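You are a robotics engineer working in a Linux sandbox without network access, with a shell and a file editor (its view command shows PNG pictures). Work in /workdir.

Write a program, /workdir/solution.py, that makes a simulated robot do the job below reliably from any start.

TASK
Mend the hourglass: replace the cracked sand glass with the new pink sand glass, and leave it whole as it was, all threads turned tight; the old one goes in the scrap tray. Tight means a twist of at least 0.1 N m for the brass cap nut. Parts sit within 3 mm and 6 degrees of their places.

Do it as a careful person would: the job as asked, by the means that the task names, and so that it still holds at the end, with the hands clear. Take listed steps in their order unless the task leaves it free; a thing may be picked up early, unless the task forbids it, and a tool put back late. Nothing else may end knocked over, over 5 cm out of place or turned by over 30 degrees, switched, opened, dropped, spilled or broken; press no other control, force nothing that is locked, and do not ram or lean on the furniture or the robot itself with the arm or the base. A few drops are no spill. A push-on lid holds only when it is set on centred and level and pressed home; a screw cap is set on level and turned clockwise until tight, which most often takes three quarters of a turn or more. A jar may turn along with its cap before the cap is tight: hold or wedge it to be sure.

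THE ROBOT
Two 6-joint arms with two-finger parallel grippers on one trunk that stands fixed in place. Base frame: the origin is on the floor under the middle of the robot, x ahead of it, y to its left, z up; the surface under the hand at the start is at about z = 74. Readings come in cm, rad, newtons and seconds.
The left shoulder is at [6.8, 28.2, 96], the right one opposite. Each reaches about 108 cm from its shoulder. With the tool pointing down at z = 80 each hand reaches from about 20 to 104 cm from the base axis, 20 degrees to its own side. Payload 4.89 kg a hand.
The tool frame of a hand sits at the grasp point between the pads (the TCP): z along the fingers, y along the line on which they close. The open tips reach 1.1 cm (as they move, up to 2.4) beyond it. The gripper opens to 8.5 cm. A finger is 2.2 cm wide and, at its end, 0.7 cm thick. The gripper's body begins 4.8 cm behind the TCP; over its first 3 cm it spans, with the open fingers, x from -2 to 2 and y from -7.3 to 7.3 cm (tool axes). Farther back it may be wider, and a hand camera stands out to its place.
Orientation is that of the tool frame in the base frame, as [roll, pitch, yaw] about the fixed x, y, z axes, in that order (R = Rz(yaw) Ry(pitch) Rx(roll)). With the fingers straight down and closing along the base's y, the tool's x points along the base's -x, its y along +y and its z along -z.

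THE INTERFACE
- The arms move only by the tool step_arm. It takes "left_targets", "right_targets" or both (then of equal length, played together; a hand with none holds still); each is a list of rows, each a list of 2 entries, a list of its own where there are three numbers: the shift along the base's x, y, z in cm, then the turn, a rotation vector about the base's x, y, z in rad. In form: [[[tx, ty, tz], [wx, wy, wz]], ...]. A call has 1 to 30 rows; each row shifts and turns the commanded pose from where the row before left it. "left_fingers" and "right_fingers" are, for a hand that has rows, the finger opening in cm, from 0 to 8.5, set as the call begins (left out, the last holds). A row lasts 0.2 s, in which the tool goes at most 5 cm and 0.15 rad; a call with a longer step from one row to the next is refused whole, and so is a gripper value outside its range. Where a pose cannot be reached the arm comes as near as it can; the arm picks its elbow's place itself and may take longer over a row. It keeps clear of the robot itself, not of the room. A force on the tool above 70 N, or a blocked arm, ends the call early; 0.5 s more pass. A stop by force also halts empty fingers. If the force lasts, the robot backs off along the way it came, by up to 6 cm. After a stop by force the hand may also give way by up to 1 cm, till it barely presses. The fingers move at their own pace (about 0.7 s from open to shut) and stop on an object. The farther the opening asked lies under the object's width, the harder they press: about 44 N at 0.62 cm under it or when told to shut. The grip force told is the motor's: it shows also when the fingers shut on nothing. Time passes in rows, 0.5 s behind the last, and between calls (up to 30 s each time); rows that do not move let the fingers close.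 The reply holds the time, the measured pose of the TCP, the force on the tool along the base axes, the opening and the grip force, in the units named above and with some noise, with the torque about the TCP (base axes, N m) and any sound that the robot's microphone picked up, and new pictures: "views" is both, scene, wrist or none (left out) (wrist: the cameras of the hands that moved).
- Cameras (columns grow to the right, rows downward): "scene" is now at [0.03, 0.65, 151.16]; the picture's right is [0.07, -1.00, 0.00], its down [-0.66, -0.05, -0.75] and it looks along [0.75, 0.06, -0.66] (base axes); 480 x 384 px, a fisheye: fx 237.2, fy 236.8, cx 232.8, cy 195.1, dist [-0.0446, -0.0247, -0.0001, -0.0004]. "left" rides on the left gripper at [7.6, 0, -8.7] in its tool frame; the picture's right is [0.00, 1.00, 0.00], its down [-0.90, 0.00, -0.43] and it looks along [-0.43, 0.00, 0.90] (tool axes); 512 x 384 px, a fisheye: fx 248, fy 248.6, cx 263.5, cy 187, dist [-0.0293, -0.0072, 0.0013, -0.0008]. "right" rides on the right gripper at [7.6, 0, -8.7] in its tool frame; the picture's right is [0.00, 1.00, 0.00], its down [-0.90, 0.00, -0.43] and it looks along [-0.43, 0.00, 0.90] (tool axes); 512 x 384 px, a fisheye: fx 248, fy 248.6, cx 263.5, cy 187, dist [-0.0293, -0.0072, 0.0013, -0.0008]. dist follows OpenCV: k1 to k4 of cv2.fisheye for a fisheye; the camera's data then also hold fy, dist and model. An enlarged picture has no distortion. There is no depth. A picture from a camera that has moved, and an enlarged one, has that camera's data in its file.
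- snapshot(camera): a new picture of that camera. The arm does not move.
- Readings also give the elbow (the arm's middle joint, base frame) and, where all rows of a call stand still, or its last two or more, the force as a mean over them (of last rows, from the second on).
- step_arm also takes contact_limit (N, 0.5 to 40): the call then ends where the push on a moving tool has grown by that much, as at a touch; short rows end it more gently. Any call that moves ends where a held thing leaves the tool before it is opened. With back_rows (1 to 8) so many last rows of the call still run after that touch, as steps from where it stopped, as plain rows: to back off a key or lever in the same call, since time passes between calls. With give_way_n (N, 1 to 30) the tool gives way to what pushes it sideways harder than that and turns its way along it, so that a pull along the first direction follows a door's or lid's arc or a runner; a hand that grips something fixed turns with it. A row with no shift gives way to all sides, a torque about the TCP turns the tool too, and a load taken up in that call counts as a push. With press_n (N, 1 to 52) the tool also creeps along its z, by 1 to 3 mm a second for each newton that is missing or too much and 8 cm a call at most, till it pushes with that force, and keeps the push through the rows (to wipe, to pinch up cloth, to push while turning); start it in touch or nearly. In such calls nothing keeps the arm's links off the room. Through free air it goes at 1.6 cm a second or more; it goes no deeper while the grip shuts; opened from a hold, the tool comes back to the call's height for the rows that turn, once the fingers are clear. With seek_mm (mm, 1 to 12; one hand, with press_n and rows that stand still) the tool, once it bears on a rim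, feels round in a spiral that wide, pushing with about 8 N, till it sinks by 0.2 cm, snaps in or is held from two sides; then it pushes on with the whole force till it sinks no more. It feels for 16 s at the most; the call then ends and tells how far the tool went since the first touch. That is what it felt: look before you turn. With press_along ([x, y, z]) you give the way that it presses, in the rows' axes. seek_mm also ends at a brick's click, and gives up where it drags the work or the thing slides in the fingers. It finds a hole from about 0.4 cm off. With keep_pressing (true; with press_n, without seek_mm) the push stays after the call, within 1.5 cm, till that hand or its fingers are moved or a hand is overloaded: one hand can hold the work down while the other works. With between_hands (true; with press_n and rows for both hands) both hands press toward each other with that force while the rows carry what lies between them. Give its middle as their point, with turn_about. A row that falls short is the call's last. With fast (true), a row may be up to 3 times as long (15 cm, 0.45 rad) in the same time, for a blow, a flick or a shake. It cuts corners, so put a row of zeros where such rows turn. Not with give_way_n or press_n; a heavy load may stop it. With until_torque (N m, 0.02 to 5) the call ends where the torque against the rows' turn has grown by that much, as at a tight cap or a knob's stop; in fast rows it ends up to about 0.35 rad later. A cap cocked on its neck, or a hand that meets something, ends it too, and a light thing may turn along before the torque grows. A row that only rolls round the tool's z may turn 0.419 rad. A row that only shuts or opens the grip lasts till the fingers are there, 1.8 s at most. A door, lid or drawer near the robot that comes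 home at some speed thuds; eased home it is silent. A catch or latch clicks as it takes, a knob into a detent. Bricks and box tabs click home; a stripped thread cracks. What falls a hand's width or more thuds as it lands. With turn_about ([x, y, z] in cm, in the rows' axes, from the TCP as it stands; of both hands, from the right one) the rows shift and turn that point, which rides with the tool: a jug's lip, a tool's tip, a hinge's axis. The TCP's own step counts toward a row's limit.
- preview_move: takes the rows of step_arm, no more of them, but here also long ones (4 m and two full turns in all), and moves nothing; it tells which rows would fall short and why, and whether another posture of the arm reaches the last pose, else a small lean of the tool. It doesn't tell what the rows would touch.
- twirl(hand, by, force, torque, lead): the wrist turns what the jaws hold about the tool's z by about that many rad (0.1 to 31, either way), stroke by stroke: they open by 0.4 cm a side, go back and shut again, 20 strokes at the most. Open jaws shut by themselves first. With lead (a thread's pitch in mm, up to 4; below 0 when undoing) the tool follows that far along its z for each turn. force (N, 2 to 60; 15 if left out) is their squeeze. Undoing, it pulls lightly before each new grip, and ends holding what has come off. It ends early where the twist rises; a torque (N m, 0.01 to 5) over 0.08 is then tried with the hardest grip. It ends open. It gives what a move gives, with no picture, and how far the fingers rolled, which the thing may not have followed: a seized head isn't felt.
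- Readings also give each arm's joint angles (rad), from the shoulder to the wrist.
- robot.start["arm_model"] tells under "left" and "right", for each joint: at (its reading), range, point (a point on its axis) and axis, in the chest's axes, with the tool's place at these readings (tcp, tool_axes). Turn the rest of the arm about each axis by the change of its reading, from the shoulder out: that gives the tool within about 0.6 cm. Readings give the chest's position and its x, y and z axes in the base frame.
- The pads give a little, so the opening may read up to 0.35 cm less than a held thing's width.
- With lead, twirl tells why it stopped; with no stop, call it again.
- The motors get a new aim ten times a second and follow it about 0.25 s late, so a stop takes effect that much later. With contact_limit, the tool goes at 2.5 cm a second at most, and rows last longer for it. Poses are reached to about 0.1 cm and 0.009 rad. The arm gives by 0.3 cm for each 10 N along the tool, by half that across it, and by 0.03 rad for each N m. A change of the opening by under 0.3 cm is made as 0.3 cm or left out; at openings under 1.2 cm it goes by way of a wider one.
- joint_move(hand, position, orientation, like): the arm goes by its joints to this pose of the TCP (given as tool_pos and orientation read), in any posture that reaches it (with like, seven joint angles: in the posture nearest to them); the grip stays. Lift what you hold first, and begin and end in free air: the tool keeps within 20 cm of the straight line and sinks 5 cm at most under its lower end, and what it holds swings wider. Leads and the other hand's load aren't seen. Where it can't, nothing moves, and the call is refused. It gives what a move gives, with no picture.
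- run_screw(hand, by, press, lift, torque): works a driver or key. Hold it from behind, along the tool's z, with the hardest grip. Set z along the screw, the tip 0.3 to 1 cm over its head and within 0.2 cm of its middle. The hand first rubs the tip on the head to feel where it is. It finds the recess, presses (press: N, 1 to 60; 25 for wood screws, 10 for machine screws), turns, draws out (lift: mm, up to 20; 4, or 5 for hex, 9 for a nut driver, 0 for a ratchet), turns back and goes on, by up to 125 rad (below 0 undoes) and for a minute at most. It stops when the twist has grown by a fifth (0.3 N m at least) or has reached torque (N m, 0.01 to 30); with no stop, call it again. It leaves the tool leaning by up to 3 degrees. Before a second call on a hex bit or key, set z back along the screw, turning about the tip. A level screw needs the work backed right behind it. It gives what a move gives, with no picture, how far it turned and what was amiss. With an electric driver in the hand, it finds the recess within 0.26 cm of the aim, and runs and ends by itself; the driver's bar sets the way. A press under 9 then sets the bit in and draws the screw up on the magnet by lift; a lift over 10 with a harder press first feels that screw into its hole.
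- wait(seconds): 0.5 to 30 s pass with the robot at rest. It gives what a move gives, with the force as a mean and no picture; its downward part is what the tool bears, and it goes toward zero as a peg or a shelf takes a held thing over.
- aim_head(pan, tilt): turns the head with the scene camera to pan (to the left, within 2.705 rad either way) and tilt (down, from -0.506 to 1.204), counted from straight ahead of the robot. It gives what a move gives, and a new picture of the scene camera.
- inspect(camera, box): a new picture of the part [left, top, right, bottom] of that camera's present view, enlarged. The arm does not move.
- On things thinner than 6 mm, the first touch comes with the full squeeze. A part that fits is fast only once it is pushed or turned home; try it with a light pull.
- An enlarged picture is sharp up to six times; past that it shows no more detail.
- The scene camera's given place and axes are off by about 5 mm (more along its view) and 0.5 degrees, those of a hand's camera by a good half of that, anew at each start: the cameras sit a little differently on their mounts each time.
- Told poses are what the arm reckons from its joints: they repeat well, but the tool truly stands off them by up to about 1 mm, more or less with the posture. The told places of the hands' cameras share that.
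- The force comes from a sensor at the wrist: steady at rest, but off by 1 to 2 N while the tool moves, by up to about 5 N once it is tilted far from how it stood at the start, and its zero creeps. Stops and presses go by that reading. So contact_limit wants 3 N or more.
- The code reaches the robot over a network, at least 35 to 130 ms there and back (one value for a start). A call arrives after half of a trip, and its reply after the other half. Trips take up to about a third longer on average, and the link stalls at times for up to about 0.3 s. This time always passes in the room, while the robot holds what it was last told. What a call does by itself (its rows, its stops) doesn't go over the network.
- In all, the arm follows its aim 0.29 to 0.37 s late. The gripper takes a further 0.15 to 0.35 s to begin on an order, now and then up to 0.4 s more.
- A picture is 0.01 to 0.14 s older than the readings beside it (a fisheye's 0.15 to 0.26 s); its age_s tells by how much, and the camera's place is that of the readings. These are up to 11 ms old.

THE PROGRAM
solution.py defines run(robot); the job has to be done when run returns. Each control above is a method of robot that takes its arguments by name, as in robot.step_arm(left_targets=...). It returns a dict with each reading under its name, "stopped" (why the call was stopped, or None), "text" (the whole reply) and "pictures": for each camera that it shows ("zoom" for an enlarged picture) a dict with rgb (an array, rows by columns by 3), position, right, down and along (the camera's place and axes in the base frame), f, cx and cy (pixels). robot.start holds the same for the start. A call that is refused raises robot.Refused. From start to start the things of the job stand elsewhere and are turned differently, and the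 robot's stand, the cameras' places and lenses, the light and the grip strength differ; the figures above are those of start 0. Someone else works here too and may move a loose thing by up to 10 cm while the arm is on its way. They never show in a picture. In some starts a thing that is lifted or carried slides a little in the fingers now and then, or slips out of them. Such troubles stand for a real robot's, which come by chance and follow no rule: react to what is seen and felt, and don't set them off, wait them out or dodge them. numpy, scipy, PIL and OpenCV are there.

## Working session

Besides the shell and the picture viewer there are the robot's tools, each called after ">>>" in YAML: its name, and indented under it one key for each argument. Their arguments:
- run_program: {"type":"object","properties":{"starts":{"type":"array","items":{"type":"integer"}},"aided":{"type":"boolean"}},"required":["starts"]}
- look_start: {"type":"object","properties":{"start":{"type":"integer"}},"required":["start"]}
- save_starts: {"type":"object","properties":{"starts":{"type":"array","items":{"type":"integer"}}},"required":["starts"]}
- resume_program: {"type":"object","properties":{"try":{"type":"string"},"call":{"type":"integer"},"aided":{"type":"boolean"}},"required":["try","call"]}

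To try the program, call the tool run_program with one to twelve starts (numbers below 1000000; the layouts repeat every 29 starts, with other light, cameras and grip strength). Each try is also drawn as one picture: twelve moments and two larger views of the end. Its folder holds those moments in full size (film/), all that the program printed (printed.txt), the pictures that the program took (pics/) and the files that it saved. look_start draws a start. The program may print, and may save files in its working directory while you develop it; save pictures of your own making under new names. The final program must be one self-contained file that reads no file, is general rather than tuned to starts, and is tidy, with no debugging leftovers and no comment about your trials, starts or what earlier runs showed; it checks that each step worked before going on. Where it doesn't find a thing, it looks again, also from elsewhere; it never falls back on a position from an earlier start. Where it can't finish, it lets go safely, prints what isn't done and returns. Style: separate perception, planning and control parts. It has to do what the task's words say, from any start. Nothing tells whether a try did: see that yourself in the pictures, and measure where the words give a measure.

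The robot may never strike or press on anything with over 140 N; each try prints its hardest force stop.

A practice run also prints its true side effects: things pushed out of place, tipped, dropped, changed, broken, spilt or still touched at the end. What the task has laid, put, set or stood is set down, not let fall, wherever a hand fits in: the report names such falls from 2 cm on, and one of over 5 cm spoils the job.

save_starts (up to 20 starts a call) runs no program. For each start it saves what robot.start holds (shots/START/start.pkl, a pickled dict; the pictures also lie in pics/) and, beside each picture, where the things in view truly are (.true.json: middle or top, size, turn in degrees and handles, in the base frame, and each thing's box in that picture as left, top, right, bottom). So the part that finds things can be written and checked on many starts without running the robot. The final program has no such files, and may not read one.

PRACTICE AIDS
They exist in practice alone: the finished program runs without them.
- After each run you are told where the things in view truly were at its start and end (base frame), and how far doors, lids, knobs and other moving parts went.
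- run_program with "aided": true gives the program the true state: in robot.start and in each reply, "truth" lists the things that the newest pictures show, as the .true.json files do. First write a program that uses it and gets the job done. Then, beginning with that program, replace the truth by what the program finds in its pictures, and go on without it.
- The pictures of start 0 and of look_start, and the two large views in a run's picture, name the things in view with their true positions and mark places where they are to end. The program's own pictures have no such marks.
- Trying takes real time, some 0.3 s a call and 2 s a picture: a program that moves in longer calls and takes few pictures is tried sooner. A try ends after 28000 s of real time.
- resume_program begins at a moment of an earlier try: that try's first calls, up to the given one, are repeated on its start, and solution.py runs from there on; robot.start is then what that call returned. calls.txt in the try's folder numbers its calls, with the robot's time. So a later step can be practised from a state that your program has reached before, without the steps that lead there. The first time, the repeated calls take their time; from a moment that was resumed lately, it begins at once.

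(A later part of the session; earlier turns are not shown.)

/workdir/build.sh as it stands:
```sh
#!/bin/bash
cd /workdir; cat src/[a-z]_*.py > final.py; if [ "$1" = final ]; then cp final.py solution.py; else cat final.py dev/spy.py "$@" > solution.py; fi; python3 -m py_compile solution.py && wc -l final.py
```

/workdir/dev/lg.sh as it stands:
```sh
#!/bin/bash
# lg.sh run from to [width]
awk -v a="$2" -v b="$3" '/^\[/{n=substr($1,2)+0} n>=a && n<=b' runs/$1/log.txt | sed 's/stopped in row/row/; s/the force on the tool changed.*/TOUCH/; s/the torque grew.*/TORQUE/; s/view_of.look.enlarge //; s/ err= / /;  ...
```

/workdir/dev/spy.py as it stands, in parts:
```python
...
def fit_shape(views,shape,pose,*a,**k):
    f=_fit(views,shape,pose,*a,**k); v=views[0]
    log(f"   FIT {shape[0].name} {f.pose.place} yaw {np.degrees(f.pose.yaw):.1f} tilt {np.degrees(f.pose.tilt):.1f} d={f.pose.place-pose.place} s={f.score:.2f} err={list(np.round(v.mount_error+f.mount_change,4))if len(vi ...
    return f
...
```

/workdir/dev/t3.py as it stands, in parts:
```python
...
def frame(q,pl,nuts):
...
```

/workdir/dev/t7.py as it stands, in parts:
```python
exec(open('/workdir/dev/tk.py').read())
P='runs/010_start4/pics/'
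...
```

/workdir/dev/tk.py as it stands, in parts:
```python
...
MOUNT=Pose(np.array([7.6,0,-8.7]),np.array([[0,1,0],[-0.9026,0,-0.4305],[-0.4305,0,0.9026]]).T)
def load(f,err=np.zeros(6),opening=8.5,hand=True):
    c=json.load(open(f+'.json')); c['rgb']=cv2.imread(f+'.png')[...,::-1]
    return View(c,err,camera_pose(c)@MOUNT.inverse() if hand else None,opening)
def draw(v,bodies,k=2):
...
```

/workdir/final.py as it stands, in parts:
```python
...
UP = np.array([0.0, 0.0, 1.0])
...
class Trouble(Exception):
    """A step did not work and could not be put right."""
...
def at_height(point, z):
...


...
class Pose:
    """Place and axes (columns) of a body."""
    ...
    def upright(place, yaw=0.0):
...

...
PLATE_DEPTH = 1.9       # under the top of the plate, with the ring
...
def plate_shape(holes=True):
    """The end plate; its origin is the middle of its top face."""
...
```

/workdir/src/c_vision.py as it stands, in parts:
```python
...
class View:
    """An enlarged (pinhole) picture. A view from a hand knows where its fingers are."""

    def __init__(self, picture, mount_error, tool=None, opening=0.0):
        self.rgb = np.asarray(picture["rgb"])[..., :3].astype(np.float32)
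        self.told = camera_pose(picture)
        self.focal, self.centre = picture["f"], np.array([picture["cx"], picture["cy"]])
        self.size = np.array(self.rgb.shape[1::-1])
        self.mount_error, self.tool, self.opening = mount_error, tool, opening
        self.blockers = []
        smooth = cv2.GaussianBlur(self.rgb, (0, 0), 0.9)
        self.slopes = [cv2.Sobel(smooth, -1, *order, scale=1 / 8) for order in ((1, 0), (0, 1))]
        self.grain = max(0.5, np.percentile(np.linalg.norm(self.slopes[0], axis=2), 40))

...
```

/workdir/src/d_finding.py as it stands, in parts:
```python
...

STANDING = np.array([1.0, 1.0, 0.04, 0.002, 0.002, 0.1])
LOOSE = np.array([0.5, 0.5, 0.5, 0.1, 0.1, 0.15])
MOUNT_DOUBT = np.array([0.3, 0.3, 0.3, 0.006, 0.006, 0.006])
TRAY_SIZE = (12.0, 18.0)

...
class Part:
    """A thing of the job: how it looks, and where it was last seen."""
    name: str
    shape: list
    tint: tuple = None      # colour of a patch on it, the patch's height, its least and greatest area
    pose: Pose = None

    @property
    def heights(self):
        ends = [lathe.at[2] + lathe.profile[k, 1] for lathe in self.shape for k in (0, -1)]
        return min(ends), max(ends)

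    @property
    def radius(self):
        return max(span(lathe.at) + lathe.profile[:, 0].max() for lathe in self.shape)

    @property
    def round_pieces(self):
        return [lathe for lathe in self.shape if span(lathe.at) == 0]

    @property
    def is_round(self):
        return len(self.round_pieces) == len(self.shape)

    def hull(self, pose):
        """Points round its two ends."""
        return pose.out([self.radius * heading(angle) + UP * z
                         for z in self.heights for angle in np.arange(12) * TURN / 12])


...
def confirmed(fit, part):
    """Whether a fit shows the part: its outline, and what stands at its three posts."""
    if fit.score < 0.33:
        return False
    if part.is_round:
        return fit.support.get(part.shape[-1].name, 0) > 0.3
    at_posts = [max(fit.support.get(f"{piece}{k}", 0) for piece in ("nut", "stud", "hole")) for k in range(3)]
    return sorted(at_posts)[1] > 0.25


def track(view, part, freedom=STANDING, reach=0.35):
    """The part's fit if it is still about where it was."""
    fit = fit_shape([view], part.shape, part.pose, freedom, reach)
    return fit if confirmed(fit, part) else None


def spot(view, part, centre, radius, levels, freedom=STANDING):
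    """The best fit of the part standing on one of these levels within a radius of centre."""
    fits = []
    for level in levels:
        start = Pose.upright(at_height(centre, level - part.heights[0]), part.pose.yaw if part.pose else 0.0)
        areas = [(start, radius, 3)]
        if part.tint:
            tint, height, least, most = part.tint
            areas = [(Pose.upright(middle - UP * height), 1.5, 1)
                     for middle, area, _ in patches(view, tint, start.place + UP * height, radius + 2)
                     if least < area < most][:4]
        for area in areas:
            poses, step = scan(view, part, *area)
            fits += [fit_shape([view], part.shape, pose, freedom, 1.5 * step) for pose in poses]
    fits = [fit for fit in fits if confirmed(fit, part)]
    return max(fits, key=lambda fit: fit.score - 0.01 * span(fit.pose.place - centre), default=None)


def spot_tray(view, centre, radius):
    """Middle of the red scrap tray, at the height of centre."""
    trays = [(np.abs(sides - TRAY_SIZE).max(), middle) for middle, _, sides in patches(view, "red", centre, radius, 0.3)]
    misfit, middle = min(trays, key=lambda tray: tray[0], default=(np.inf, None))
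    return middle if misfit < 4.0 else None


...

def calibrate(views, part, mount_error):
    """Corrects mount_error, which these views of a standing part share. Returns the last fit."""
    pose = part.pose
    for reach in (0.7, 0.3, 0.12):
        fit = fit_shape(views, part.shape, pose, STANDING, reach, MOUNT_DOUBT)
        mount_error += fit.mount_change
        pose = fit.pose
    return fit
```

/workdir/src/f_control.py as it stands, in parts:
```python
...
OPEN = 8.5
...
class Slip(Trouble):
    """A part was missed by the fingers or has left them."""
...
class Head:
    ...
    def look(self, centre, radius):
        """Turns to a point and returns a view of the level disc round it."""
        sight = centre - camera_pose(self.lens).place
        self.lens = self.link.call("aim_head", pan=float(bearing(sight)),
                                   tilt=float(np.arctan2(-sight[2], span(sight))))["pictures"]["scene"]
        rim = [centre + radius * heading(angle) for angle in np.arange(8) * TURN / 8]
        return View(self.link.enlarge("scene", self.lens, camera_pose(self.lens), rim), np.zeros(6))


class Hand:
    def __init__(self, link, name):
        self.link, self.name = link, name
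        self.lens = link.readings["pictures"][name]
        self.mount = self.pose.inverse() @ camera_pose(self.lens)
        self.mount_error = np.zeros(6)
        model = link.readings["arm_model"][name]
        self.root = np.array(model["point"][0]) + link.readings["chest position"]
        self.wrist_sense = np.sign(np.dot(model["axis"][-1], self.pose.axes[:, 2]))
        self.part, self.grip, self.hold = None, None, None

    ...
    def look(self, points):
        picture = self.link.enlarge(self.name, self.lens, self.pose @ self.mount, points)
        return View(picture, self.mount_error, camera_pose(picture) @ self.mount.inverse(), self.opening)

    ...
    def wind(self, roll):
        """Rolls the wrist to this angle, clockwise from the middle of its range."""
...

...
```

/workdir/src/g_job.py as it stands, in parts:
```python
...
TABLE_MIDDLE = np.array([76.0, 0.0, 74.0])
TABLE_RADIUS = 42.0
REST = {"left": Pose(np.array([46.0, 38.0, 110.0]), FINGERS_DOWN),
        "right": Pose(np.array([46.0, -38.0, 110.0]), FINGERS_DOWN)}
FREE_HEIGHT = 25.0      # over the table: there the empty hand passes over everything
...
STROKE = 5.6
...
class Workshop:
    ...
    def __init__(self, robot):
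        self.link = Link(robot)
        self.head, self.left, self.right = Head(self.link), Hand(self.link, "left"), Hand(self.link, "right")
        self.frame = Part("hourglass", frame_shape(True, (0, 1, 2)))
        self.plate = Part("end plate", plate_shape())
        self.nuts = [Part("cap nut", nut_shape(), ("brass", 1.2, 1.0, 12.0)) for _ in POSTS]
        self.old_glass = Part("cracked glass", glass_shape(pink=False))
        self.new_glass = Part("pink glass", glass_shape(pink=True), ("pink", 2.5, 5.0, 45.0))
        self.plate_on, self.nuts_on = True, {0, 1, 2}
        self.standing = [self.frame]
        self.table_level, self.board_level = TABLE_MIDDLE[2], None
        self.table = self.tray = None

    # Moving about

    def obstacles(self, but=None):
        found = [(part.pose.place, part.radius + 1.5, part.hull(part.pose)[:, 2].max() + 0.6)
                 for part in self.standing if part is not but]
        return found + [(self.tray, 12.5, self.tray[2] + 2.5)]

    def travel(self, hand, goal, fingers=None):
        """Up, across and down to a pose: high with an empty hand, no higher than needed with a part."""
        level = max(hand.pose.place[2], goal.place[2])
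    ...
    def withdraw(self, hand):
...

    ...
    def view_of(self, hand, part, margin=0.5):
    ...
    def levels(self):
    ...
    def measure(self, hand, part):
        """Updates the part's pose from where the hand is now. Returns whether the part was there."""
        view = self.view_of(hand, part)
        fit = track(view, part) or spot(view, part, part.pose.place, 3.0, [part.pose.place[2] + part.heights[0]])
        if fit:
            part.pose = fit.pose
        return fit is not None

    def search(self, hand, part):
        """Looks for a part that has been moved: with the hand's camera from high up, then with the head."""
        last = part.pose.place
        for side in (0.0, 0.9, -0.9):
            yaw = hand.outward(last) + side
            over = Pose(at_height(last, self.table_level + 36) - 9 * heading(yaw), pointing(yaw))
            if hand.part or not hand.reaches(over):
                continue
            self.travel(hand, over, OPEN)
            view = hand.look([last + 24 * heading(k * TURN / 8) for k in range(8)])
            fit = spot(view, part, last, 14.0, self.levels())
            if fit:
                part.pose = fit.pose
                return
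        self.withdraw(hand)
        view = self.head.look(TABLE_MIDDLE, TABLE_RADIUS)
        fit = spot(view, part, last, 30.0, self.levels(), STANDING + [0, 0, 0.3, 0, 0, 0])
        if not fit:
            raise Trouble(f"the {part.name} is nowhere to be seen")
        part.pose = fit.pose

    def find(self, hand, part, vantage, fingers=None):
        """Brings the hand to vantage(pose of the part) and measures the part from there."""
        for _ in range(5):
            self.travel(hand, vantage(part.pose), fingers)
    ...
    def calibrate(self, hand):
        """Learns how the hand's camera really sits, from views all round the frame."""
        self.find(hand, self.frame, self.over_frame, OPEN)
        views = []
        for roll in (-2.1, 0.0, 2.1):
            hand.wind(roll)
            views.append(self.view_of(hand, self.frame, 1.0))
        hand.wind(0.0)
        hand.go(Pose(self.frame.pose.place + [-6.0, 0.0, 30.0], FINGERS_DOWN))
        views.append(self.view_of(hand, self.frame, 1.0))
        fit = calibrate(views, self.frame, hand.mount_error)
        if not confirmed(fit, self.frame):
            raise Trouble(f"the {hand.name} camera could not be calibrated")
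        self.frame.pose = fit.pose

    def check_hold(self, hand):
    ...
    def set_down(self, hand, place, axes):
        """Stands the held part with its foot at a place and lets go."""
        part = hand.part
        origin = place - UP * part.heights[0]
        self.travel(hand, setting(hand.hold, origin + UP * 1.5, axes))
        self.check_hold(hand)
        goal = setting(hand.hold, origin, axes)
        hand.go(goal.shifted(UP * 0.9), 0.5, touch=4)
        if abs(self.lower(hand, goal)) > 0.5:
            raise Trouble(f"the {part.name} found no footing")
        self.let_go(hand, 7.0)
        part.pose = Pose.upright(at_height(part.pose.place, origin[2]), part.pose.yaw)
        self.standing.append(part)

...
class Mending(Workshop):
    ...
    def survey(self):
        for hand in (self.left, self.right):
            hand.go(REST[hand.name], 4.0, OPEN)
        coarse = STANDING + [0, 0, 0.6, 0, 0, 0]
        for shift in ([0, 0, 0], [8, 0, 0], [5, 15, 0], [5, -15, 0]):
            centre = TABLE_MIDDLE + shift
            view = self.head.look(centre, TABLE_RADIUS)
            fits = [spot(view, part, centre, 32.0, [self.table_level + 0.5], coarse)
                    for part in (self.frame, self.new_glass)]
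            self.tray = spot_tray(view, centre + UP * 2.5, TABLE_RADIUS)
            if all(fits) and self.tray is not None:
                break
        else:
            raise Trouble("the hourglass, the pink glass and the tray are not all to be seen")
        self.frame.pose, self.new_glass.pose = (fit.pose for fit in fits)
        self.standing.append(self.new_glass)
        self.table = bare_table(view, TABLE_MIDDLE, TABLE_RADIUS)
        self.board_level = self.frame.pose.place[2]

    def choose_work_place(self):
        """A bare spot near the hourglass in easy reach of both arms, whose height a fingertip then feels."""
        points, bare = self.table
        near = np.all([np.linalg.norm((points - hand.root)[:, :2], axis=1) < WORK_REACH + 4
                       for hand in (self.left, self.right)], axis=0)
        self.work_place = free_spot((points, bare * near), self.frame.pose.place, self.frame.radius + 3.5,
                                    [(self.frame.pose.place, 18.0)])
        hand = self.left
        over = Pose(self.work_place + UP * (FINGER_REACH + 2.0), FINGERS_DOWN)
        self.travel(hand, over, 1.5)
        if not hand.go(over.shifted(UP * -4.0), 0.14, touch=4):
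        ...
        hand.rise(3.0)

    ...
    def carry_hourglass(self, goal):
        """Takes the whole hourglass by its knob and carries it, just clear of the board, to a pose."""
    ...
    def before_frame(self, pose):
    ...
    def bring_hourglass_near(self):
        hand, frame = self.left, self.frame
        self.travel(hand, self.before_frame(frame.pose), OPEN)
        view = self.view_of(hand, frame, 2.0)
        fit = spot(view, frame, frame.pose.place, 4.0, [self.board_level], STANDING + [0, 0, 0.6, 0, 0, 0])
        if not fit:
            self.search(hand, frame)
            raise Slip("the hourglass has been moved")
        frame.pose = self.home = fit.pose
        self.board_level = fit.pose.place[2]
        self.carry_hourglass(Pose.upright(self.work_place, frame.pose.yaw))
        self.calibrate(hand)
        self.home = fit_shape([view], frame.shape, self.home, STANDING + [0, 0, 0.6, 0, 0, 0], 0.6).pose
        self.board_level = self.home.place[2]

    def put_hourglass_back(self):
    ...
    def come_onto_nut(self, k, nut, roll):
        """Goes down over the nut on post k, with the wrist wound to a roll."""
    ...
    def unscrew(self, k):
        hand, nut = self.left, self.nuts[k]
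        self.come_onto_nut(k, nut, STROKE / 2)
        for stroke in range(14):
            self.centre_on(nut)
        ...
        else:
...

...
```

```bash
cd /workdir && grep -n "twirl" dev/e*.py | head -5; dev/lg.sh 013_start5 55 260 150 | grep -E "stroke.swing|T frame|== STEP|STOP" | cut -c1-135 | awk '/T frame/{print "   "$2,$3,$4; next}{print}' | head -70
```

```text
dev/e2.py:29:        rep=b.up(robot.twirl(hand=h,by=-3.14,force=15,lead=-1.0)); b.show(h,'twirl'); print(list(rep.keys()) if i==0 else '')
   frame [62.2,7.5,82.5] -90.0
   frame [62.2,7.5,82.5] -90.0
[64] unscrew.stroke.swing l t=136.9 p=[66.92,7.54,92.59] tilt=[1. 2.] q6=-2.196 F=[-0.4,-0.7,0.8] Mz=-0.01 w=2.08 g=26.9 
[66] unscrew.stroke.swing l t=142.6 p=[66.93,7.56,92.7] tilt=[ 1. -2.] q6=2.803 F=[-0.8,-0.5,-0.6] Mz=0.01 w=2.08 g=11.7 
   frame [62.2,7.5,82.5] -90.0
[72] unscrew.stroke.swing l t=154.2 p=[66.9,7.54,92.83] tilt=[-3. -0.] q6=2.801 F=[-0.8,-0.4,-2.0] Mz=-0.01 w=2.08 g=12.2 
   frame [62.2,7.5,82.5] -90.0
[79] unscrew.stroke.swing l t=165.8 p=[66.97,7.58,92.92] tilt=[ 3. -4.] q6=2.798 F=[1.4,0.4,-0.4] Mz=-0.01 w=2.04 g=10.0 
   frame [62.3,7.5,82.5] -89.0
[86] unscrew.stroke.swing l t=177.5 p=[67.04,7.53,93.06] tilt=[ 2. -4.] q6=2.801 F=[-0.1,-0.1,0.4] Mz=-0.03 w=2.08 g=10.3 
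   frame [62.3,7.5,82.5] -90.0
[94] unscrew.stroke.swing l t=191.1 p=[67.1,7.48,93.1] tilt=[ 3. -1.] q6=2.803 F=[-0.1,0.1,-0.5] Mz=0.01 w=2.04 g=9.9 
   frame [62.3,7.5,82.5] -90.0
[100] unscrew.stroke.swing l t=202.6 p=[67.13,7.49,93.24] tilt=[9. 0.] q6=2.801 F=[0.3,-0.5,0.1] Mz=0.0 w=2.0 g=10.5 
   frame [62.4,7.5,82.5] -90.0
[108] unscrew.stroke.swing l t=215.1 p=[67.27,7.57,93.31] tilt=[-0. -7.] q6=2.801 F=[1.8,-0.7,0.3] Mz=-0.01 w=2.08 g=9.9 
   frame [62.6,7.5,82.5] -89.0
   frame [62.6,7.5,82.5] -89.0
[119] set_down.lower.go l t=238.4 p=[56.36,25.55,76.42] tilt=[-8. 10.] q6=-0.257 F=[0.1,0.3,1.0] Mz=0.01 w=2.08 g=9.7 STOP row 12 (left
   frame [62.6,7.5,82.5] -89.0
== STEP unscrew (1,) 242.2
   frame [62.6,7.5,82.5] -89.0
   frame [62.6,7.5,82.5] -89.0
[135] unscrew.stroke.swing l t=259.1 p=[60.13,11.54,92.67] tilt=[ 4. -2.] q6=-2.201 F=[-0.6,-0.4,-0.4] Mz=-0.02 w=2.08 g=26.8 
[137] unscrew.stroke.swing l t=263.9 p=[60.16,11.51,92.75] tilt=[-7. -2.] q6=2.8 F=[-0.5,-0.4,0.2] Mz=-0.02 w=2.08 g=11.4 
   frame [62.6,7.5,82.5] -89.0
[143] unscrew.stroke.swing l t=274.5 p=[60.17,11.53,92.86] tilt=[-4. -2.] q6=2.803 F=[-0.4,-0.4,-0.7] Mz=-0.02 w=2.08 g=12.8 
   frame [62.6,7.5,82.5] -89.0
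[149] unscrew.stroke.swing l t=286.8 p=[60.16,11.53,92.95] tilt=[-3. -0.] q6=2.8 F=[0.1,-1.1,-3.0] Mz=0.0 w=2.04 g=10.6 
   frame [62.6,7.5,82.5] -89.0
[156] unscrew.stroke.swing l t=299.2 p=[60.17,11.51,92.95] tilt=[3. 0.] q6=2.803 F=[-0.2,-0.1,0.0] Mz=-0.02 w=2.08 g=10.5 
   frame [62.6,7.5,82.5] -89.0
[162] unscrew.stroke.swing l t=310.0 p=[60.17,11.53,93.1] tilt=[-0. -0.] q6=2.8 F=[0.0,-0.1,-2.8] Mz=-0.02 w=2.04 g=10.2 
   frame [62.6,7.5,82.5] -89.0
[169] unscrew.stroke.swing l t=321.8 p=[60.16,11.51,93.16] tilt=[-1. 3.] q6=2.803 F=[-0.1,-0.2,-2.2] Mz=-0.02 w=2.04 g=9.7 
   frame [62.6,7.5,82.5] -89.0
[175] unscrew.stroke.swing l t=332.7 p=[60.13,11.52,93.32] tilt=[-2. 4.] q6=2.805 F=[-0.3,-0.9,-1.1] Mz=0.0 w=2.08 g=12.0 
   frame [62.6,7.5,82.5] -89.0
   frame [62.6,7.5,82.5] -89.0
[186] set_down.lower.go l t=355.6 p=[62.35,25.57,76.47] tilt=[-7. -4.] q6=-0.239 F=[-1.0,-0.4,0.6] Mz=0.0 w=2.08 g=12.8 STOP row 13 (le
   frame [62.6,7.5,82.5] -89.0
== STEP unscrew (2,) 359.2
   frame [62.6,7.5,82.5] -89.0
   frame [62.6,7.5,82.5] -89.0
[202] unscrew.stroke.swing l t=376.7 p=[60.33,3.39,92.61] tilt=[ 1. -6.] q6=-2.203 F=[-0.4,-0.2,-0.2] Mz=-0.02 w=2.08 g=27.1 
[204] unscrew.stroke.swing l t=381.6 p=[60.35,3.41,92.69] tilt=[-6. -3.] q6=2.8 F=[-0.1,-0.5,-0.2] Mz=-0.02 w=2.08 g=11.5 
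   frame [62.6,7.5,82.5] -89.0
[211] unscrew.stroke.swing l t=393.4 p=[60.39,3.3,92.84] tilt=[-1. -4.] q6=2.806 F=[0.3,-3.2,-0.4] Mz=-0.03 w=2.08 g=12.9 
   frame [62.5,7.4,82.5] -88.0
[220] unscrew.stroke.swing l t=406.9 p=[60.37,3.23,92.93] tilt=[ 0. -1.] q6=2.808 F=[-0.4,-2.9,0.1] Mz=-0.02 w=2.0 g=10.7 
   frame [62.5,7.4,82.5] -88.0
[227] unscrew.stroke.swing l t=419.7 p=[60.39,3.16,92.98] tilt=[ 3. -0.] q6=2.803 F=[-0.9,-0.4,-2.6] Mz=-0.02 w=2.04 g=10.4 
   frame [62.5,7.4,82.5] -87.0
[234] unscrew.stroke.swing l t=431.2 p=[60.35,3.11,93.08] tilt=[ 0. -3.] q6=2.796 F=[-1.3,-0.3,-0.7] Mz=-0.02 w=2.08 g=12.3 
   frame [62.4,7.3,82.5] -86.0
[240] unscrew.stroke.swing l t=441.9 p=[60.38,3.1,93.2] tilt=[ 2. -1.] q6=2.805 F=[0.1,-0.4,-2.7] Mz=-0.02 w=2.04 g=9.9 
   frame [62.4,7.3,82.5] -86.0
[247] unscrew.stroke.swing l t=453.6 p=[60.37,3.04,93.23] tilt=[ 1. -5.] q6=2.798 F=[-0.6,-0.4,0.7] Mz=0.0 w=2.08 g=12.6 
   frame [62.4,7.3,82.5] -86.0
   frame [62.4,7.3,82.5] -86.0
[258] set_down.lower.go l t=477.3 p=[68.43,25.54,76.43] tilt=[-9. -2.] q6=-0.379 F=[-0.4,-0.4,1.2] Mz=0.01 w=2.08 g=12.7 STOP row 13 (l
```

```bash
cd /workdir && dev/lg.sh 013_start5 262 352 190 | grep -v "^ T \|ZOOM\|preview"
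```

```text
 FIT nut [68.39 25.53 73.95] yaw -160.6 tilt 0.0 d=[-0.13 0.07 -0.02] s=0.48 w=3.2 nut:0.48
== STEP take_plate_off () 480.8
[263] find.travel.go l t=483.5 p=[68.35,25.55,98.92] tilt=[-9. -2.] q6=-0.379 F=[-0.6,-0.4,-0.8] Mz=-0.01 w=3.2 g=0.0 
[264] find.travel.go l t=485.1 p=[62.65,7.47,98.98] tilt=[-0. 4.] q6=0.351 F=[0.0,0.1,0.5] Mz=0.01 w=8.48 g=0.0 
[265] find.travel.go l t=486.3 p=[62.67,7.51,97.7] tilt=[-0. 2.] q6=0.347 F=[-0.6,-0.3,0.8] Mz=0.01 w=8.48 g=0.1 
 FIT base [62.46 7.27 73.71] yaw 4.4 tilt 0.1 d=[-0.2 -0.24 0.02] s=0.57 w=8.48 base:0.79 knob:0.61 plate:0.73 stud0:0.39 stud1:0.50 stud2:0.23
[268] take_plate_off.take.go l t=489.2 p=[62.44,7.32,97.06] tilt=[-0. -6.] q6=0.339 F=[-1.1,-0.6,0.2] Mz=0.01 w=3.64 g=0.1 
[269] take_plate_off.take.go l t=491.9 p=[62.48,7.17,92.46] tilt=[-2. 2.] q6=0.351 F=[-0.8,-0.3,0.5] Mz=0.0 w=3.64 g=0.0 
[270] take.settle.go l t=492.8 p=[62.49,7.28,92.47] tilt=[-0. 2.] q6=0.349 F=[-0.6,-0.8,-0.2] Mz=0.0 w=3.64 g=0.0 
[271] take.close_on.set_fingers l t=494.7 p=[62.49,7.3,92.59] tilt=[-0. 2.] q6=0.349 F=[-0.8,-0.4,2.4] Mz=0.01 w=2.08 g=21.0 
[272] take_plate_off.rise.go l t=498.4 p=[62.47,7.29,96.1] tilt=[-0. 2.] q6=0.349 F=[-0.7,0.1,-0.7] Mz=-0.01 w=2.08 g=20.4 
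 FIT plate [62.45 7.26 93.38] yaw 4.4 tilt 0.2 d=[ 0.01 -0. -0.04] s=0.56 w=2.08 hole0:0.53 hole1:0.73 hole2:0.35 knob:0.42 plate:0.68
 FIT plate [62.45 7.26 93.38] yaw 4.4 tilt 0.2 d=[ 0.01 -0. -0.04] s=0.56 w=2.08 hole0:0.53 hole1:0.73 hole2:0.34 knob:0.42 plate:0.68
[275] set_down.travel.go l t=502.1 p=[60.61,-10.39,96.03] tilt=[ 0. -6.] q6=0.586 F=[-1.3,-0.3,-1.2] Mz=0.01 w=2.08 g=20.3 
[276] set_down.travel.go l t=509.4 p=[60.6,-10.39,79.42] tilt=[ 0. -6.] q6=0.586 F=[-0.7,0.0,-0.9] Mz=0.0 w=2.08 g=21.1 
 FIT plate [ 60.62 -10.42 76.67] yaw 4.0 tilt 0.5 d=[ 0.06 0.01 -0.01] s=0.52 w=2.08 hole0:0.55 hole1:0.47 hole2:0.57 knob:0.35 plate:0.59
 FIT plate [ 60.62 -10.41 76.66] yaw 4.0 tilt 0.5 d=[ 0.06 0.01 -0.02] s=0.51 w=2.08 hole0:0.55 hole1:0.47 hole2:0.56 knob:0.35 plate:0.59
[279] park.set_down.go l t=511.7 p=[60.49,-10.5,78.87] tilt=[-0. -6.] q6=0.588 F=[-0.5,-0.3,-0.7] Mz=0.01 w=2.08 g=20.6 
[280] set_down.lower.go l t=513.7 p=[60.49,-10.49,78.29] tilt=[ 9. -6.] q6=0.59 F=[-0.1,-0.4,0.3] Mz=0.0 w=2.08 g=20.8 STOP row 6 (left hand): TOUCH
[281] set_down.let_go.set_fingers l t=515.0 p=[60.49,-10.49,78.3] tilt=[ 9. -6.] q6=0.59 F=[-0.3,-0.3,0.7] Mz=0.0 w=3.6 g=0.1 
[282] let_go.rise.go l t=517.2 p=[60.47,-10.46,85.33] tilt=[ 9. -6.] q6=0.59 F=[-0.7,-0.2,-0.3] Mz=0.0 w=3.6 g=0.1 
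 FIT plate [ 60.63 -10.49 75.2 ] yaw 3.9 tilt 0.0 d=[0.1 0.02 0.03] s=0.36 w=3.6 hole0:0.35 hole1:0.23 hole2:0.31 knob:0.45 plate:0.36
== STEP scrap_old_glass () 517.2
[285] withdraw.travel.go l t=520.5 p=[60.39,-10.47,109.98] tilt=[ 9. -6.] q6=0.59 F=[-0.2,-0.3,-0.7] Mz=-0.01 w=3.6 g=0.0 
[286] withdraw.travel.go l t=523.8 p=[45.93,37.97,109.98] tilt=[ 2. -5.] q6=-0.243 F=[-0.8,-0.5,0.1] Mz=0.0 w=3.6 g=0.0 
[287] find.travel.go r t=527.1 p=[62.45,7.32,109.89] tilt=[-1. -4.] q6=0.539 F=[-0.2,-0.1,0.2] Mz=0.01 w=8.52 g=0.0 
[288] find.travel.go r t=532.7 p=[62.47,7.34,97.81] tilt=[-0. -1.] q6=0.539 F=[0.3,-0.4,0.6] Mz=0.02 w=8.52 g=0.1 
 FIT base [62.22 7.19 73.75] yaw 4.2 tilt 0.1 d=[-0.24 -0.08 0.04] s=0.58 w=8.52 base:0.79 post0:0.45 post1:0.31 post2:0.32 shoulder0:0.65 shoulder1:0.66 shoulder2:0.69 stud0:0.63 stud1:0.62
[291] calibrate.wind.swing r t=536.1 p=[62.44,7.31,97.72] tilt=[-6. -7.] q6=-2.101 F=[0.1,0.9,0.8] Mz=0.03 w=8.52 g=0.1 
[294] calibrate.wind.swing r t=539.1 p=[62.44,7.32,97.75] tilt=[-1. 5.] q6=-0.005 F=[0.3,-0.3,0.5] Mz=0.01 w=8.52 g=0.0 
[297] calibrate.wind.swing r t=542.1 p=[62.45,7.32,97.77] tilt=[ 4. -3.] q6=2.107 F=[0.3,0.4,0.0] Mz=0.0 w=8.52 g=0.1 
[300] calibrate.wind.swing r t=545.0 p=[62.47,7.32,97.73] tilt=[1. 7.] q6=-0.003 F=[-0.4,0.5,0.4] Mz=0.03 w=8.52 g=0.1 
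[301] scrap_old_glass.calibrate.go r t=546.5 p=[56.19,7.2,103.79] tilt=[-2. 2.] q6=0.585 F=[-0.6,0.5,0.0] Mz=0.01 w=8.52 g=0.1 
 FIT base [62.38 7.34 73.75] yaw 4.2 tilt 0.0 d=[0.15 0.15 0. ] s=0.53 err=[np.float64(0.1589),np.float64(0.174),np.float64(0.0618),np.float64(0.0019),np.float64(-0.0006),np.float64(-0.0011)
 FIT base [62.37 7.34 73.75] yaw 4.2 tilt 0.0 d=[-0.01 -0. 0. ] s=0.58 err=[np.float64(0.162),np.float64(0.1696),np.float64(0.0622),np.float64(0.0018),np.float64(-0.0007),np.float64(-0.0015)
 FIT base [62.37 7.34 73.75] yaw 4.2 tilt 0.0 d=[-0. -0. 0.] s=0.58 err=[np.float64(0.1623),np.float64(0.171),np.float64(0.0617),np.float64(0.0019),np.float64(-0.0008),np.float64(-0.0015)] w
[304] find.travel.go r t=550.4 p=[59.42,7.34,103.73] tilt=[2. 2.] q6=0.564 F=[0.6,0.7,0.1] Mz=-0.02 w=8.52 g=0.0 
[305] find.travel.go r t=552.8 p=[59.35,7.38,99.57] tilt=[ 1. -6.] q6=0.56 F=[-0.3,0.0,0.4] Mz=0.01 w=8.52 g=0.1 
 FIT glass [62.36 7.34 75.54] yaw 0.0 tilt 0.0 d=[-0.01 -0.01 -0.01] s=0.54 w=8.52 glass:0.52 sand:0.58
[308] scrap_old_glass.travel.go r t=556.5 p=[62.22,7.0,99.55] tilt=[135. 278.] q6=-0.623 F=[0.9,-0.5,0.6] Mz=0.01 w=5.92 g=0.1 
[309] scrap_old_glass.travel.go r t=558.4 p=[62.22,7.02,96.72] tilt=[133. 278.] q6=-0.625 F=[0.3,-0.8,0.4] Mz=0.03 w=5.92 g=0.1 
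[310] scrap_old_glass.go r t=561.6 p=[62.21,7.04,90.77] tilt=[133. 278.] q6=-0.625 F=[-0.2,-0.8,-0.3] Mz=-0.03 w=5.92 g=0.0 
[311] scrap_old_glass.take.go r t=562.5 p=[62.2,7.04,90.76] tilt=[133. 278.] q6=-0.625 F=[-0.2,-0.8,-0.3] Mz=-0.03 w=5.92 g=0.1 
[312] scrap_old_glass.take.go r t=565.0 p=[62.2,7.04,86.68] tilt=[133. 278.] q6=-0.625 F=[0.0,-0.1,0.3] Mz=0.01 w=5.92 g=0.0 
[313] take.close_on.set_fingers r t=566.3 p=[62.2,7.05,86.71] tilt=[132. 279.] q6=-0.625 F=[-0.3,0.8,0.7] Mz=-0.03 w=4.84 g=13.0 
[314] scrap_old_glass.rise.go r t=573.0 p=[62.23,7.04,101.63] tilt=[134. 278.] q6=-0.625 F=[-0.4,-0.7,-0.5] Mz=-0.02 w=4.84 g=12.9 
[315] scrap_old_glass.rise.go r t=574.3 p=[62.25,7.07,103.16] tilt=[134. 278.] q6=-0.623 F=[0.2,-0.1,-1.0] Mz=-0.02 w=4.84 g=13.3 
 FIT glass [62.39 7.3 92.09] yaw -0.0 tilt 0.5 d=[-0.04 -0.05 0.1 ] s=0.47 w=4.84 glass:0.42 sand:0.57
 FIT glass [62.44 7.41 92.05] yaw -0.0 tilt 0.4 d=[0. 0.06 0.06] s=0.53 w=4.84 glass:0.54 sand:0.49
[318] scrap_old_glass.travel.go r t=579.0 p=[74.23,-16.64,103.17] tilt=[290. 119.] q6=-0.195 F=[-0.1,0.4,0.0] Mz=-0.01 w=4.84 g=12.9 
[319] scrap_old_glass.travel.go r t=580.2 p=[74.35,-16.61,101.85] tilt=[289. 110.] q6=-0.195 F=[-0.2,-0.1,0.3] Mz=-0.02 w=4.84 g=12.9 
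[322] set_down.travel.go r t=583.0 p=[83.09,-13.96,101.86] tilt=[289. 110.] q6=-0.178 F=[0.9,-0.6,0.4] Mz=0.04 w=4.84 g=12.7 
[323] set_down.travel.go r t=589.6 p=[83.08,-13.92,87.31] tilt=[287. 119.] q6=-0.183 F=[0.5,-0.8,0.6] Mz=0.01 w=4.84 g=12.7 
 FIT glass [ 83.39 -13.74 76.21] yaw -43.7 tilt 0.3 d=[-0.01 -0.04 -0. ] s=0.57 w=4.84 glass:0.46 sand:0.83
 FIT glass [ 83.39 -13.74 76.21] yaw -43.7 tilt 0.3 d=[-0.01 -0.04 -0. ] s=0.58 w=4.84 glass:0.47 sand:0.83
[326] scrap_old_glass.set_down.go r t=591.9 p=[83.08,-13.91,86.78] tilt=[287. 119.] q6=-0.183 F=[0.5,0.1,0.2] Mz=0.0 w=4.84 g=12.2 
[327] set_down.lower.go r t=594.4 p=[83.11,-13.94,85.99] tilt=[293. 116.] q6=-0.178 F=[0.5,-0.4,1.3] Mz=0.03 w=4.84 g=12.7 STOP row 10 (right hand): TOUCH
[328] set_down.let_go.set_fingers r t=595.7 p=[83.11,-13.94,85.99] tilt=[293. 116.] q6=-0.178 F=[0.3,-0.4,0.5] Mz=0.03 w=5.92 g=0.0 
[329] let_go.rise.go r t=598.0 p=[83.05,-13.97,93.07] tilt=[293. 116.] q6=-0.178 F=[-0.1,-0.2,1.0] Mz=-0.02 w=5.92 g=0.1 
[330] scrap_old_glass.set_fingers r t=599.5 p=[83.06,-13.97,93.07] tilt=[293. 116.] q6=-0.178 F=[-0.2,-0.5,1.1] Mz=-0.01 w=8.52 g=0.1 
 FIT glass [ 83.47 -13.78 74.8 ] yaw -44.0 tilt 0.0 d=[-0.01 -0.05 0.04] s=0.56 w=8.52 glass:0.47 sand:0.76
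[333] withdraw.travel.go r t=602.3 p=[83.07,-13.94,109.99] tilt=[293. 116.] q6=-0.178 F=[0.1,-0.4,0.4] Mz=-0.02 w=8.52 g=0.0 
[334] withdraw.travel.go r t=605.6 p=[45.97,-38.04,109.98] tilt=[-4. 2.] q6=-0.244 F=[0.0,0.5,0.2] Mz=0.0 w=8.52 g=0.0 
== STEP put_new_glass_in () 605.6
[335] find.travel.go l t=608.3 p=[81.68,21.78,110.01] tilt=[297. -79.] q6=-0.178 F=[0.9,0.1,-0.7] Mz=-0.05 w=8.48 g=0.1 
[336] find.travel.go l t=616.0 p=[81.7,21.8,92.5] tilt=[299. -85.] q6=-0.187 F=[1.4,0.3,-0.4] Mz=-0.06 w=8.48 g=0.0 
 FIT glass [87.19 20.06 74.36] yaw 0.0 tilt 0.0 d=[ 0.31 -0.33 0. ] s=0.11 w=8.48 glass:0.12 sand:0.10
 FIT glass [87.54 19.67 74.34] yaw 0.0 tilt 0.0 d=[ 0.04 -0.02 -0.02] s=0.61 w=8.48 glass:0.46 sand:0.89
[339] put_new_glass_in.go l t=618.6 p=[87.13,19.75,91.56] tilt=[297. -82.] q6=-0.166 F=[0.3,0.7,-0.3] Mz=-0.07 w=8.48 g=0.1 
[340] put_new_glass_in.take.go l t=620.2 p=[87.32,19.74,89.94] tilt=[306. -83.] q6=-0.166 F=[0.0,0.4,-0.3] Mz=-0.04 w=5.88 g=0.0 
[341] put_new_glass_in.take.go l t=622.6 p=[87.17,19.78,85.52] tilt=[297. -85.] q6=-0.166 F=[0.4,0.3,0.1] Mz=-0.05 w=5.88 g=0.0 
[342] take.close_on.set_fingers l t=623.9 p=[87.17,19.78,85.52] tilt=[297. -85.] q6=-0.166 F=[0.5,0.6,0.2] Mz=-0.06 w=4.72 g=7.6 
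[343] put_new_glass_in.rise.go l t=625.4 p=[87.16,19.77,86.98] tilt=[297. -85.] q6=-0.166 F=[0.1,-0.3,-1.8] Mz=-0.03 w=4.72 g=7.8 
 FIT glass [87.54 19.72 75.89] yaw 0.0 tilt 0.4 d=[0.01 0.06 0.08] s=0.61 w=4.72 glass:0.48 sand:0.86
 FIT glass [87.54 19.72 75.89] yaw 0.0 tilt 0.4 d=[0.01 0.06 0.08] s=0.61 w=4.72 glass:0.48 sand:0.86
[346] find.travel.go l t=629.1 p=[87.18,19.77,103.04] tilt=[297. -85.] q6=-0.166 F=[1.0,0.1,-2.1] Mz=-0.06 w=4.72 g=7.5 
[347] find.travel.go l t=632.6 p=[62.29,7.58,103.06] tilt=[ 161. -256.] q6=-0.681 F=[0.7,0.3,-1.6] Mz=-0.06 w=4.72 g=7.8 
 FIT base [62.44 7.24 73.73] yaw 4.3 tilt 0.1 d=[ 0.08 -0.1 -0.02] s=0.46 w=4.72 base:0.54 post0:0.40 post1:0.34 post2:0.43 shoulder0:0.62 shoulder1:0.45 shoulder2:0.50 stud0:0.63 stud1:0.36
 FIT glass [62.44 7.32 91.91] yaw -40.5 tilt 0.0 d=[ 0.02 0.03 -0. ] s=0.48 w=4.72 glass:0.48 sand:0.50
 FIT glass [62.44 7.32 91.91] yaw -40.5 tilt 0.0 d=[ 0.02 0.03 -0. ] s=0.48 w=4.72 glass:0.48 sand:0.49
[351] put_new_glass_in.go l t=640.7 p=[62.29,7.6,88.34] tilt=[ 160. -257.] q6=-0.681 F=[0.3,0.1,-1.5] Mz=-0.03 w=4.72 g=8.0 
[352] put_new_glass_in.go l t=641.6 p=[62.29,7.6,87.89] tilt=[ 160. -257.] q6=-0.681 F=[0.4,0.7,-1.4] Mz=-0.03 w=4.72 g=7.8 
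```

```bash
cd /workdir && python3 - <<'EOF'
import re
def sub(f,a,b,n=1):
    s=open(f).read(); assert s.count(a)>=1,(f,a); 
    if n==1: assert s.count(a)==1,(f,a,s.count(a))
    open(f,'w').write(s.replace(a,b))
c='src/c_vision.py'; d='src/d_finding.py'; f='src/f_control.py'; g='src/g_job.py'
sub(c,'''    def __init__(self, picture, mount_error, tool=None, opening=0.0):''','''    def __init__(self, picture, mount_error, doubt, tool=None, opening=0.0):''')
sub(c,'''        self.mount_error, self.tool, self.opening = mount_error, tool, opening
''','''        self.mount_error, self.tool, self.opening = mount_error, tool, opening
        self.doubt = doubt      # how far off the camera's height may be
''')
sub(d,'''STANDING = np.array([1.0, 1.0, 0.04, 0.002, 0.002, 0.1])
''','')
sub(d,'''    pose: Pose = None

    @property
    def heights''','''    foot: float = 0.0       # height over its origin of what it stands on
    pose: Pose = None

    @property
    def heights''')
sub(d,'''    if part.is_round:
        return fit.support.get(part.shape[-1].name, 0) > 0.3
''','''    if part.is_round:
        return True
''')
sub(d,'''def track(view, part, freedom=STANDING, reach=0.35):
    """The part's fit if it is still about where it was."""
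    fit = fit_shape([view], part.shape, part.pose, freedom, reach)
    return fit if confirmed(fit, part) else None


def spot(view, part, centre, radius, levels, freedom=STANDING):''','''def standing(view):
    """How far the fit of a thing that stands on a known level may shift and turn."""
    return np.array([1.0, 1.0, view.doubt, 0.002, 0.002, 0.1])


def track(view, part, freedom=None, reach=0.35):
    """The part's fit if it is still about where it was."""
    fit = fit_shape([view], part.shape, part.pose, standing(view) if freedom is None else freedom,
                    reach + view.doubt)
    return fit if confirmed(fit, part) else None


def spot(view, part, centre, radius, levels):''')
sub(d,"level - part.heights[0])","level - part.foot)")
sub(d,"pose, freedom, 1.5 * step)","pose, standing(view), 1.5 * step + view.doubt)")
sub(d,'''def calibrate(views, part, mount_error):
    """Corrects mount_error, which these views of a standing part share. Returns the last fit."""
    pose = part.pose
    for reach in (0.7, 0.3, 0.12):
        fit = fit_shape(views, part.shape, pose, STANDING, reach, MOUNT_DOUBT)
        mount_error += fit.mount_change
        pose = fit.pose
    return fit''','''def calibrate(views, part, mount_freedom):
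    """Corrects the mount error that these views of a standing part share. Returns whether they agree."""
    mount_error = views[0].mount_error
    before, pose = mount_error.copy(), part.pose
    for reach in mount_freedom[0] * np.array([2.3, 1.0, 0.4]):
        fit = fit_shape(views, part.shape, pose, np.array([1.0, 1.0, 0.01, 0.002, 0.002, 0.1]), reach, mount_freedom)
        mount_error += fit.mount_change
        pose = fit.pose
    if confirmed(fit, part):
        part.stand_at(pose)
    else:
        mount_error[:] = before
    return confirmed(fit, part)''')
sub(d,'''    def hull(self, pose):''','''    def stand_at(self, pose):
        """Takes over a pose, but stays upright and on its level."""
        self.pose = Pose.upright(at_height(pose.place, self.pose.place[2]), pose.yaw)

    def hull(self, pose):''')
sub(d,'''TRAY_SIZE''','''AXIS_DOUBT = np.array([0.1, 0.1, 0.0, 0.0, 0.0, 0.0])
TRAY_SIZE''',0)
s=open(d).read().replace('''sides - AXIS_DOUBT = np.array([0.1, 0.1, 0.0, 0.0, 0.0, 0.0])
TRAY_SIZE''','sides - TRAY_SIZE'); open(d,'w').write(s)
sub(f,"rim), np.zeros(6))","rim), np.zeros(6), 0.8)")
sub(f,"self.mount_error = np.zeros(6)","self.mount_error, self.doubt = np.zeros(6), 0.4")
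sub(f,"View(picture, self.mount_error, camera","View(picture, self.mount_error, self.doubt, camera")
sub(g,'Part("end plate", plate_shape())','Part("end plate", plate_shape(), foot=-PLATE_DEPTH)')
sub(g,'''[part.pose.place[2] + part.heights[0]])
        if fit:
            part.pose = fit.pose''','''[part.pose.place[2] + part.foot])
        if fit:
            part.stand_at(fit.pose)''')
sub(g,"self.table_level, self.board_level = TABLE_MIDDLE[2], None","self.table_level = TABLE_MIDDLE[2]")
sub(g,'''    # Moving about
''','''    @property
    def board_level(self):
        return self.table_level + BOARD_THICKNESS

    # Moving about
''')
sub(g,"TABLE_RADIUS = 42.0\n","TABLE_RADIUS = 42.0\nBOARD_THICKNESS = 0.7\n")
sub(g,'''            if fit:
                part.pose = fit.pose
                return
        self.withdraw(hand)
        view = self.head.look(TABLE_MIDDLE, TABLE_RADIUS)
        fit = spot(view, part, last, 30.0, self.levels(), STANDING + [0, 0, 0.3, 0, 0, 0])
        if not fit:
            raise Trouble(f"the {part.name} is nowhere to be seen")
        part.pose = fit.pose
''','''            if fit:
                break
        else:
            self.withdraw(hand)
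            fit = spot(self.head.look(TABLE_MIDDLE, TABLE_RADIUS), part, last, 30.0, self.levels())
        if not fit:
            raise Trouble(f"the {part.name} is nowhere to be seen")
        level = min(self.levels(), key=lambda level: abs(fit.pose.place[2] + part.foot - level))
        part.pose = Pose.upright(at_height(fit.pose.place, level - part.foot), fit.pose.yaw)
''')
sub(g,'''        fit = calibrate(views, self.frame, hand.mount_error)
        if not confirmed(fit, self.frame):
            raise Trouble(f"the {hand.name} camera could not be calibrated")
        self.frame.pose = fit.pose
''','''        if not calibrate(views, self.frame, MOUNT_DOUBT):
            raise Trouble(f"the {hand.name} camera could not be calibrated")
        hand.doubt = 0.04
''')
sub(g,"origin = place - UP * part.heights[0]","origin = place - UP * part.foot")
sub(g,'''        coarse = STANDING + [0, 0, 0.6, 0, 0, 0]
''','')
sub(g,"[self.table_level + 0.5], coarse)","[self.board_level])")
sub(g,'''        self.frame.pose, self.new_glass.pose = (fit.pose for fit in fits)
''','''        self.frame.pose, self.new_glass.pose = (
            Pose.upright(at_height(fit.pose.place, self.board_level), fit.pose.yaw) for fit in fits)
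''')
sub(g,'''        self.board_level = self.frame.pose.place[2]

    def choose''','''
    def choose''')
sub(g,'''        self.travel(hand, self.before_frame(frame.pose), OPEN)
        view = self.view_of(hand, frame, 2.0)
        fit = spot(view, frame, frame.pose.place, 4.0, [self.board_level], STANDING + [0, 0, 0.6, 0, 0, 0])
        if not fit:
            self.search(hand, frame)
            raise Slip("the hourglass has been moved")
        frame.pose = self.home = fit.pose
        self.board_level = fit.pose.place[2]
        self.carry_hourglass(Pose.upright(self.work_place, frame.pose.yaw))
        self.calibrate(hand)
        self.home = fit_shape([view], frame.shape, self.home, STANDING + [0, 0, 0.6, 0, 0, 0], 0.6).pose
        self.board_level = self.home.place[2]
''','''        self.find(hand, frame, self.before_frame, OPEN)
        self.home = frame.pose
        self.carry_hourglass(Pose.upright(self.work_place, frame.pose.yaw))
        self.calibrate(hand)
''')
sub(g,'''        self.come_onto_nut(k, nut, STROKE / 2)
        for stroke''','''        self.come_onto_nut(k, nut, STROKE / 2 - np.pi)
        views = [self.view_of(hand, nut, 0.6)]
        hand.wind(STROKE / 2)
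        views.append(self.view_of(hand, nut, 0.6))
        for view in views:
            view.blockers = []
        calibrate(views, nut, AXIS_DOUBT)
        for stroke''')
sub('dev/spy.py',"list(np.round(v.mount_error+f.mount_change,4))if","np.round(v.mount_error+f.mount_change,4).tolist() if")
sub('dev/tk.py',"return View(c,err,camera","return View(c,err,doubt,camera")
sub('dev/tk.py',"hand=True)","hand=True,doubt=0.04)")
EOF
grep -n "STANDING\|AXIS_DOUBT" src/*.py; ./build.sh
```

```text
src/d_finding.py:9:AXIS_DOUBT = np.array([0.1, 0.1, 0.0, 0.0, 0.0, 0.0])
src/g_job.py:363:        calibrate(views, nut, AXIS_DOUBT)
1346 final.py
```

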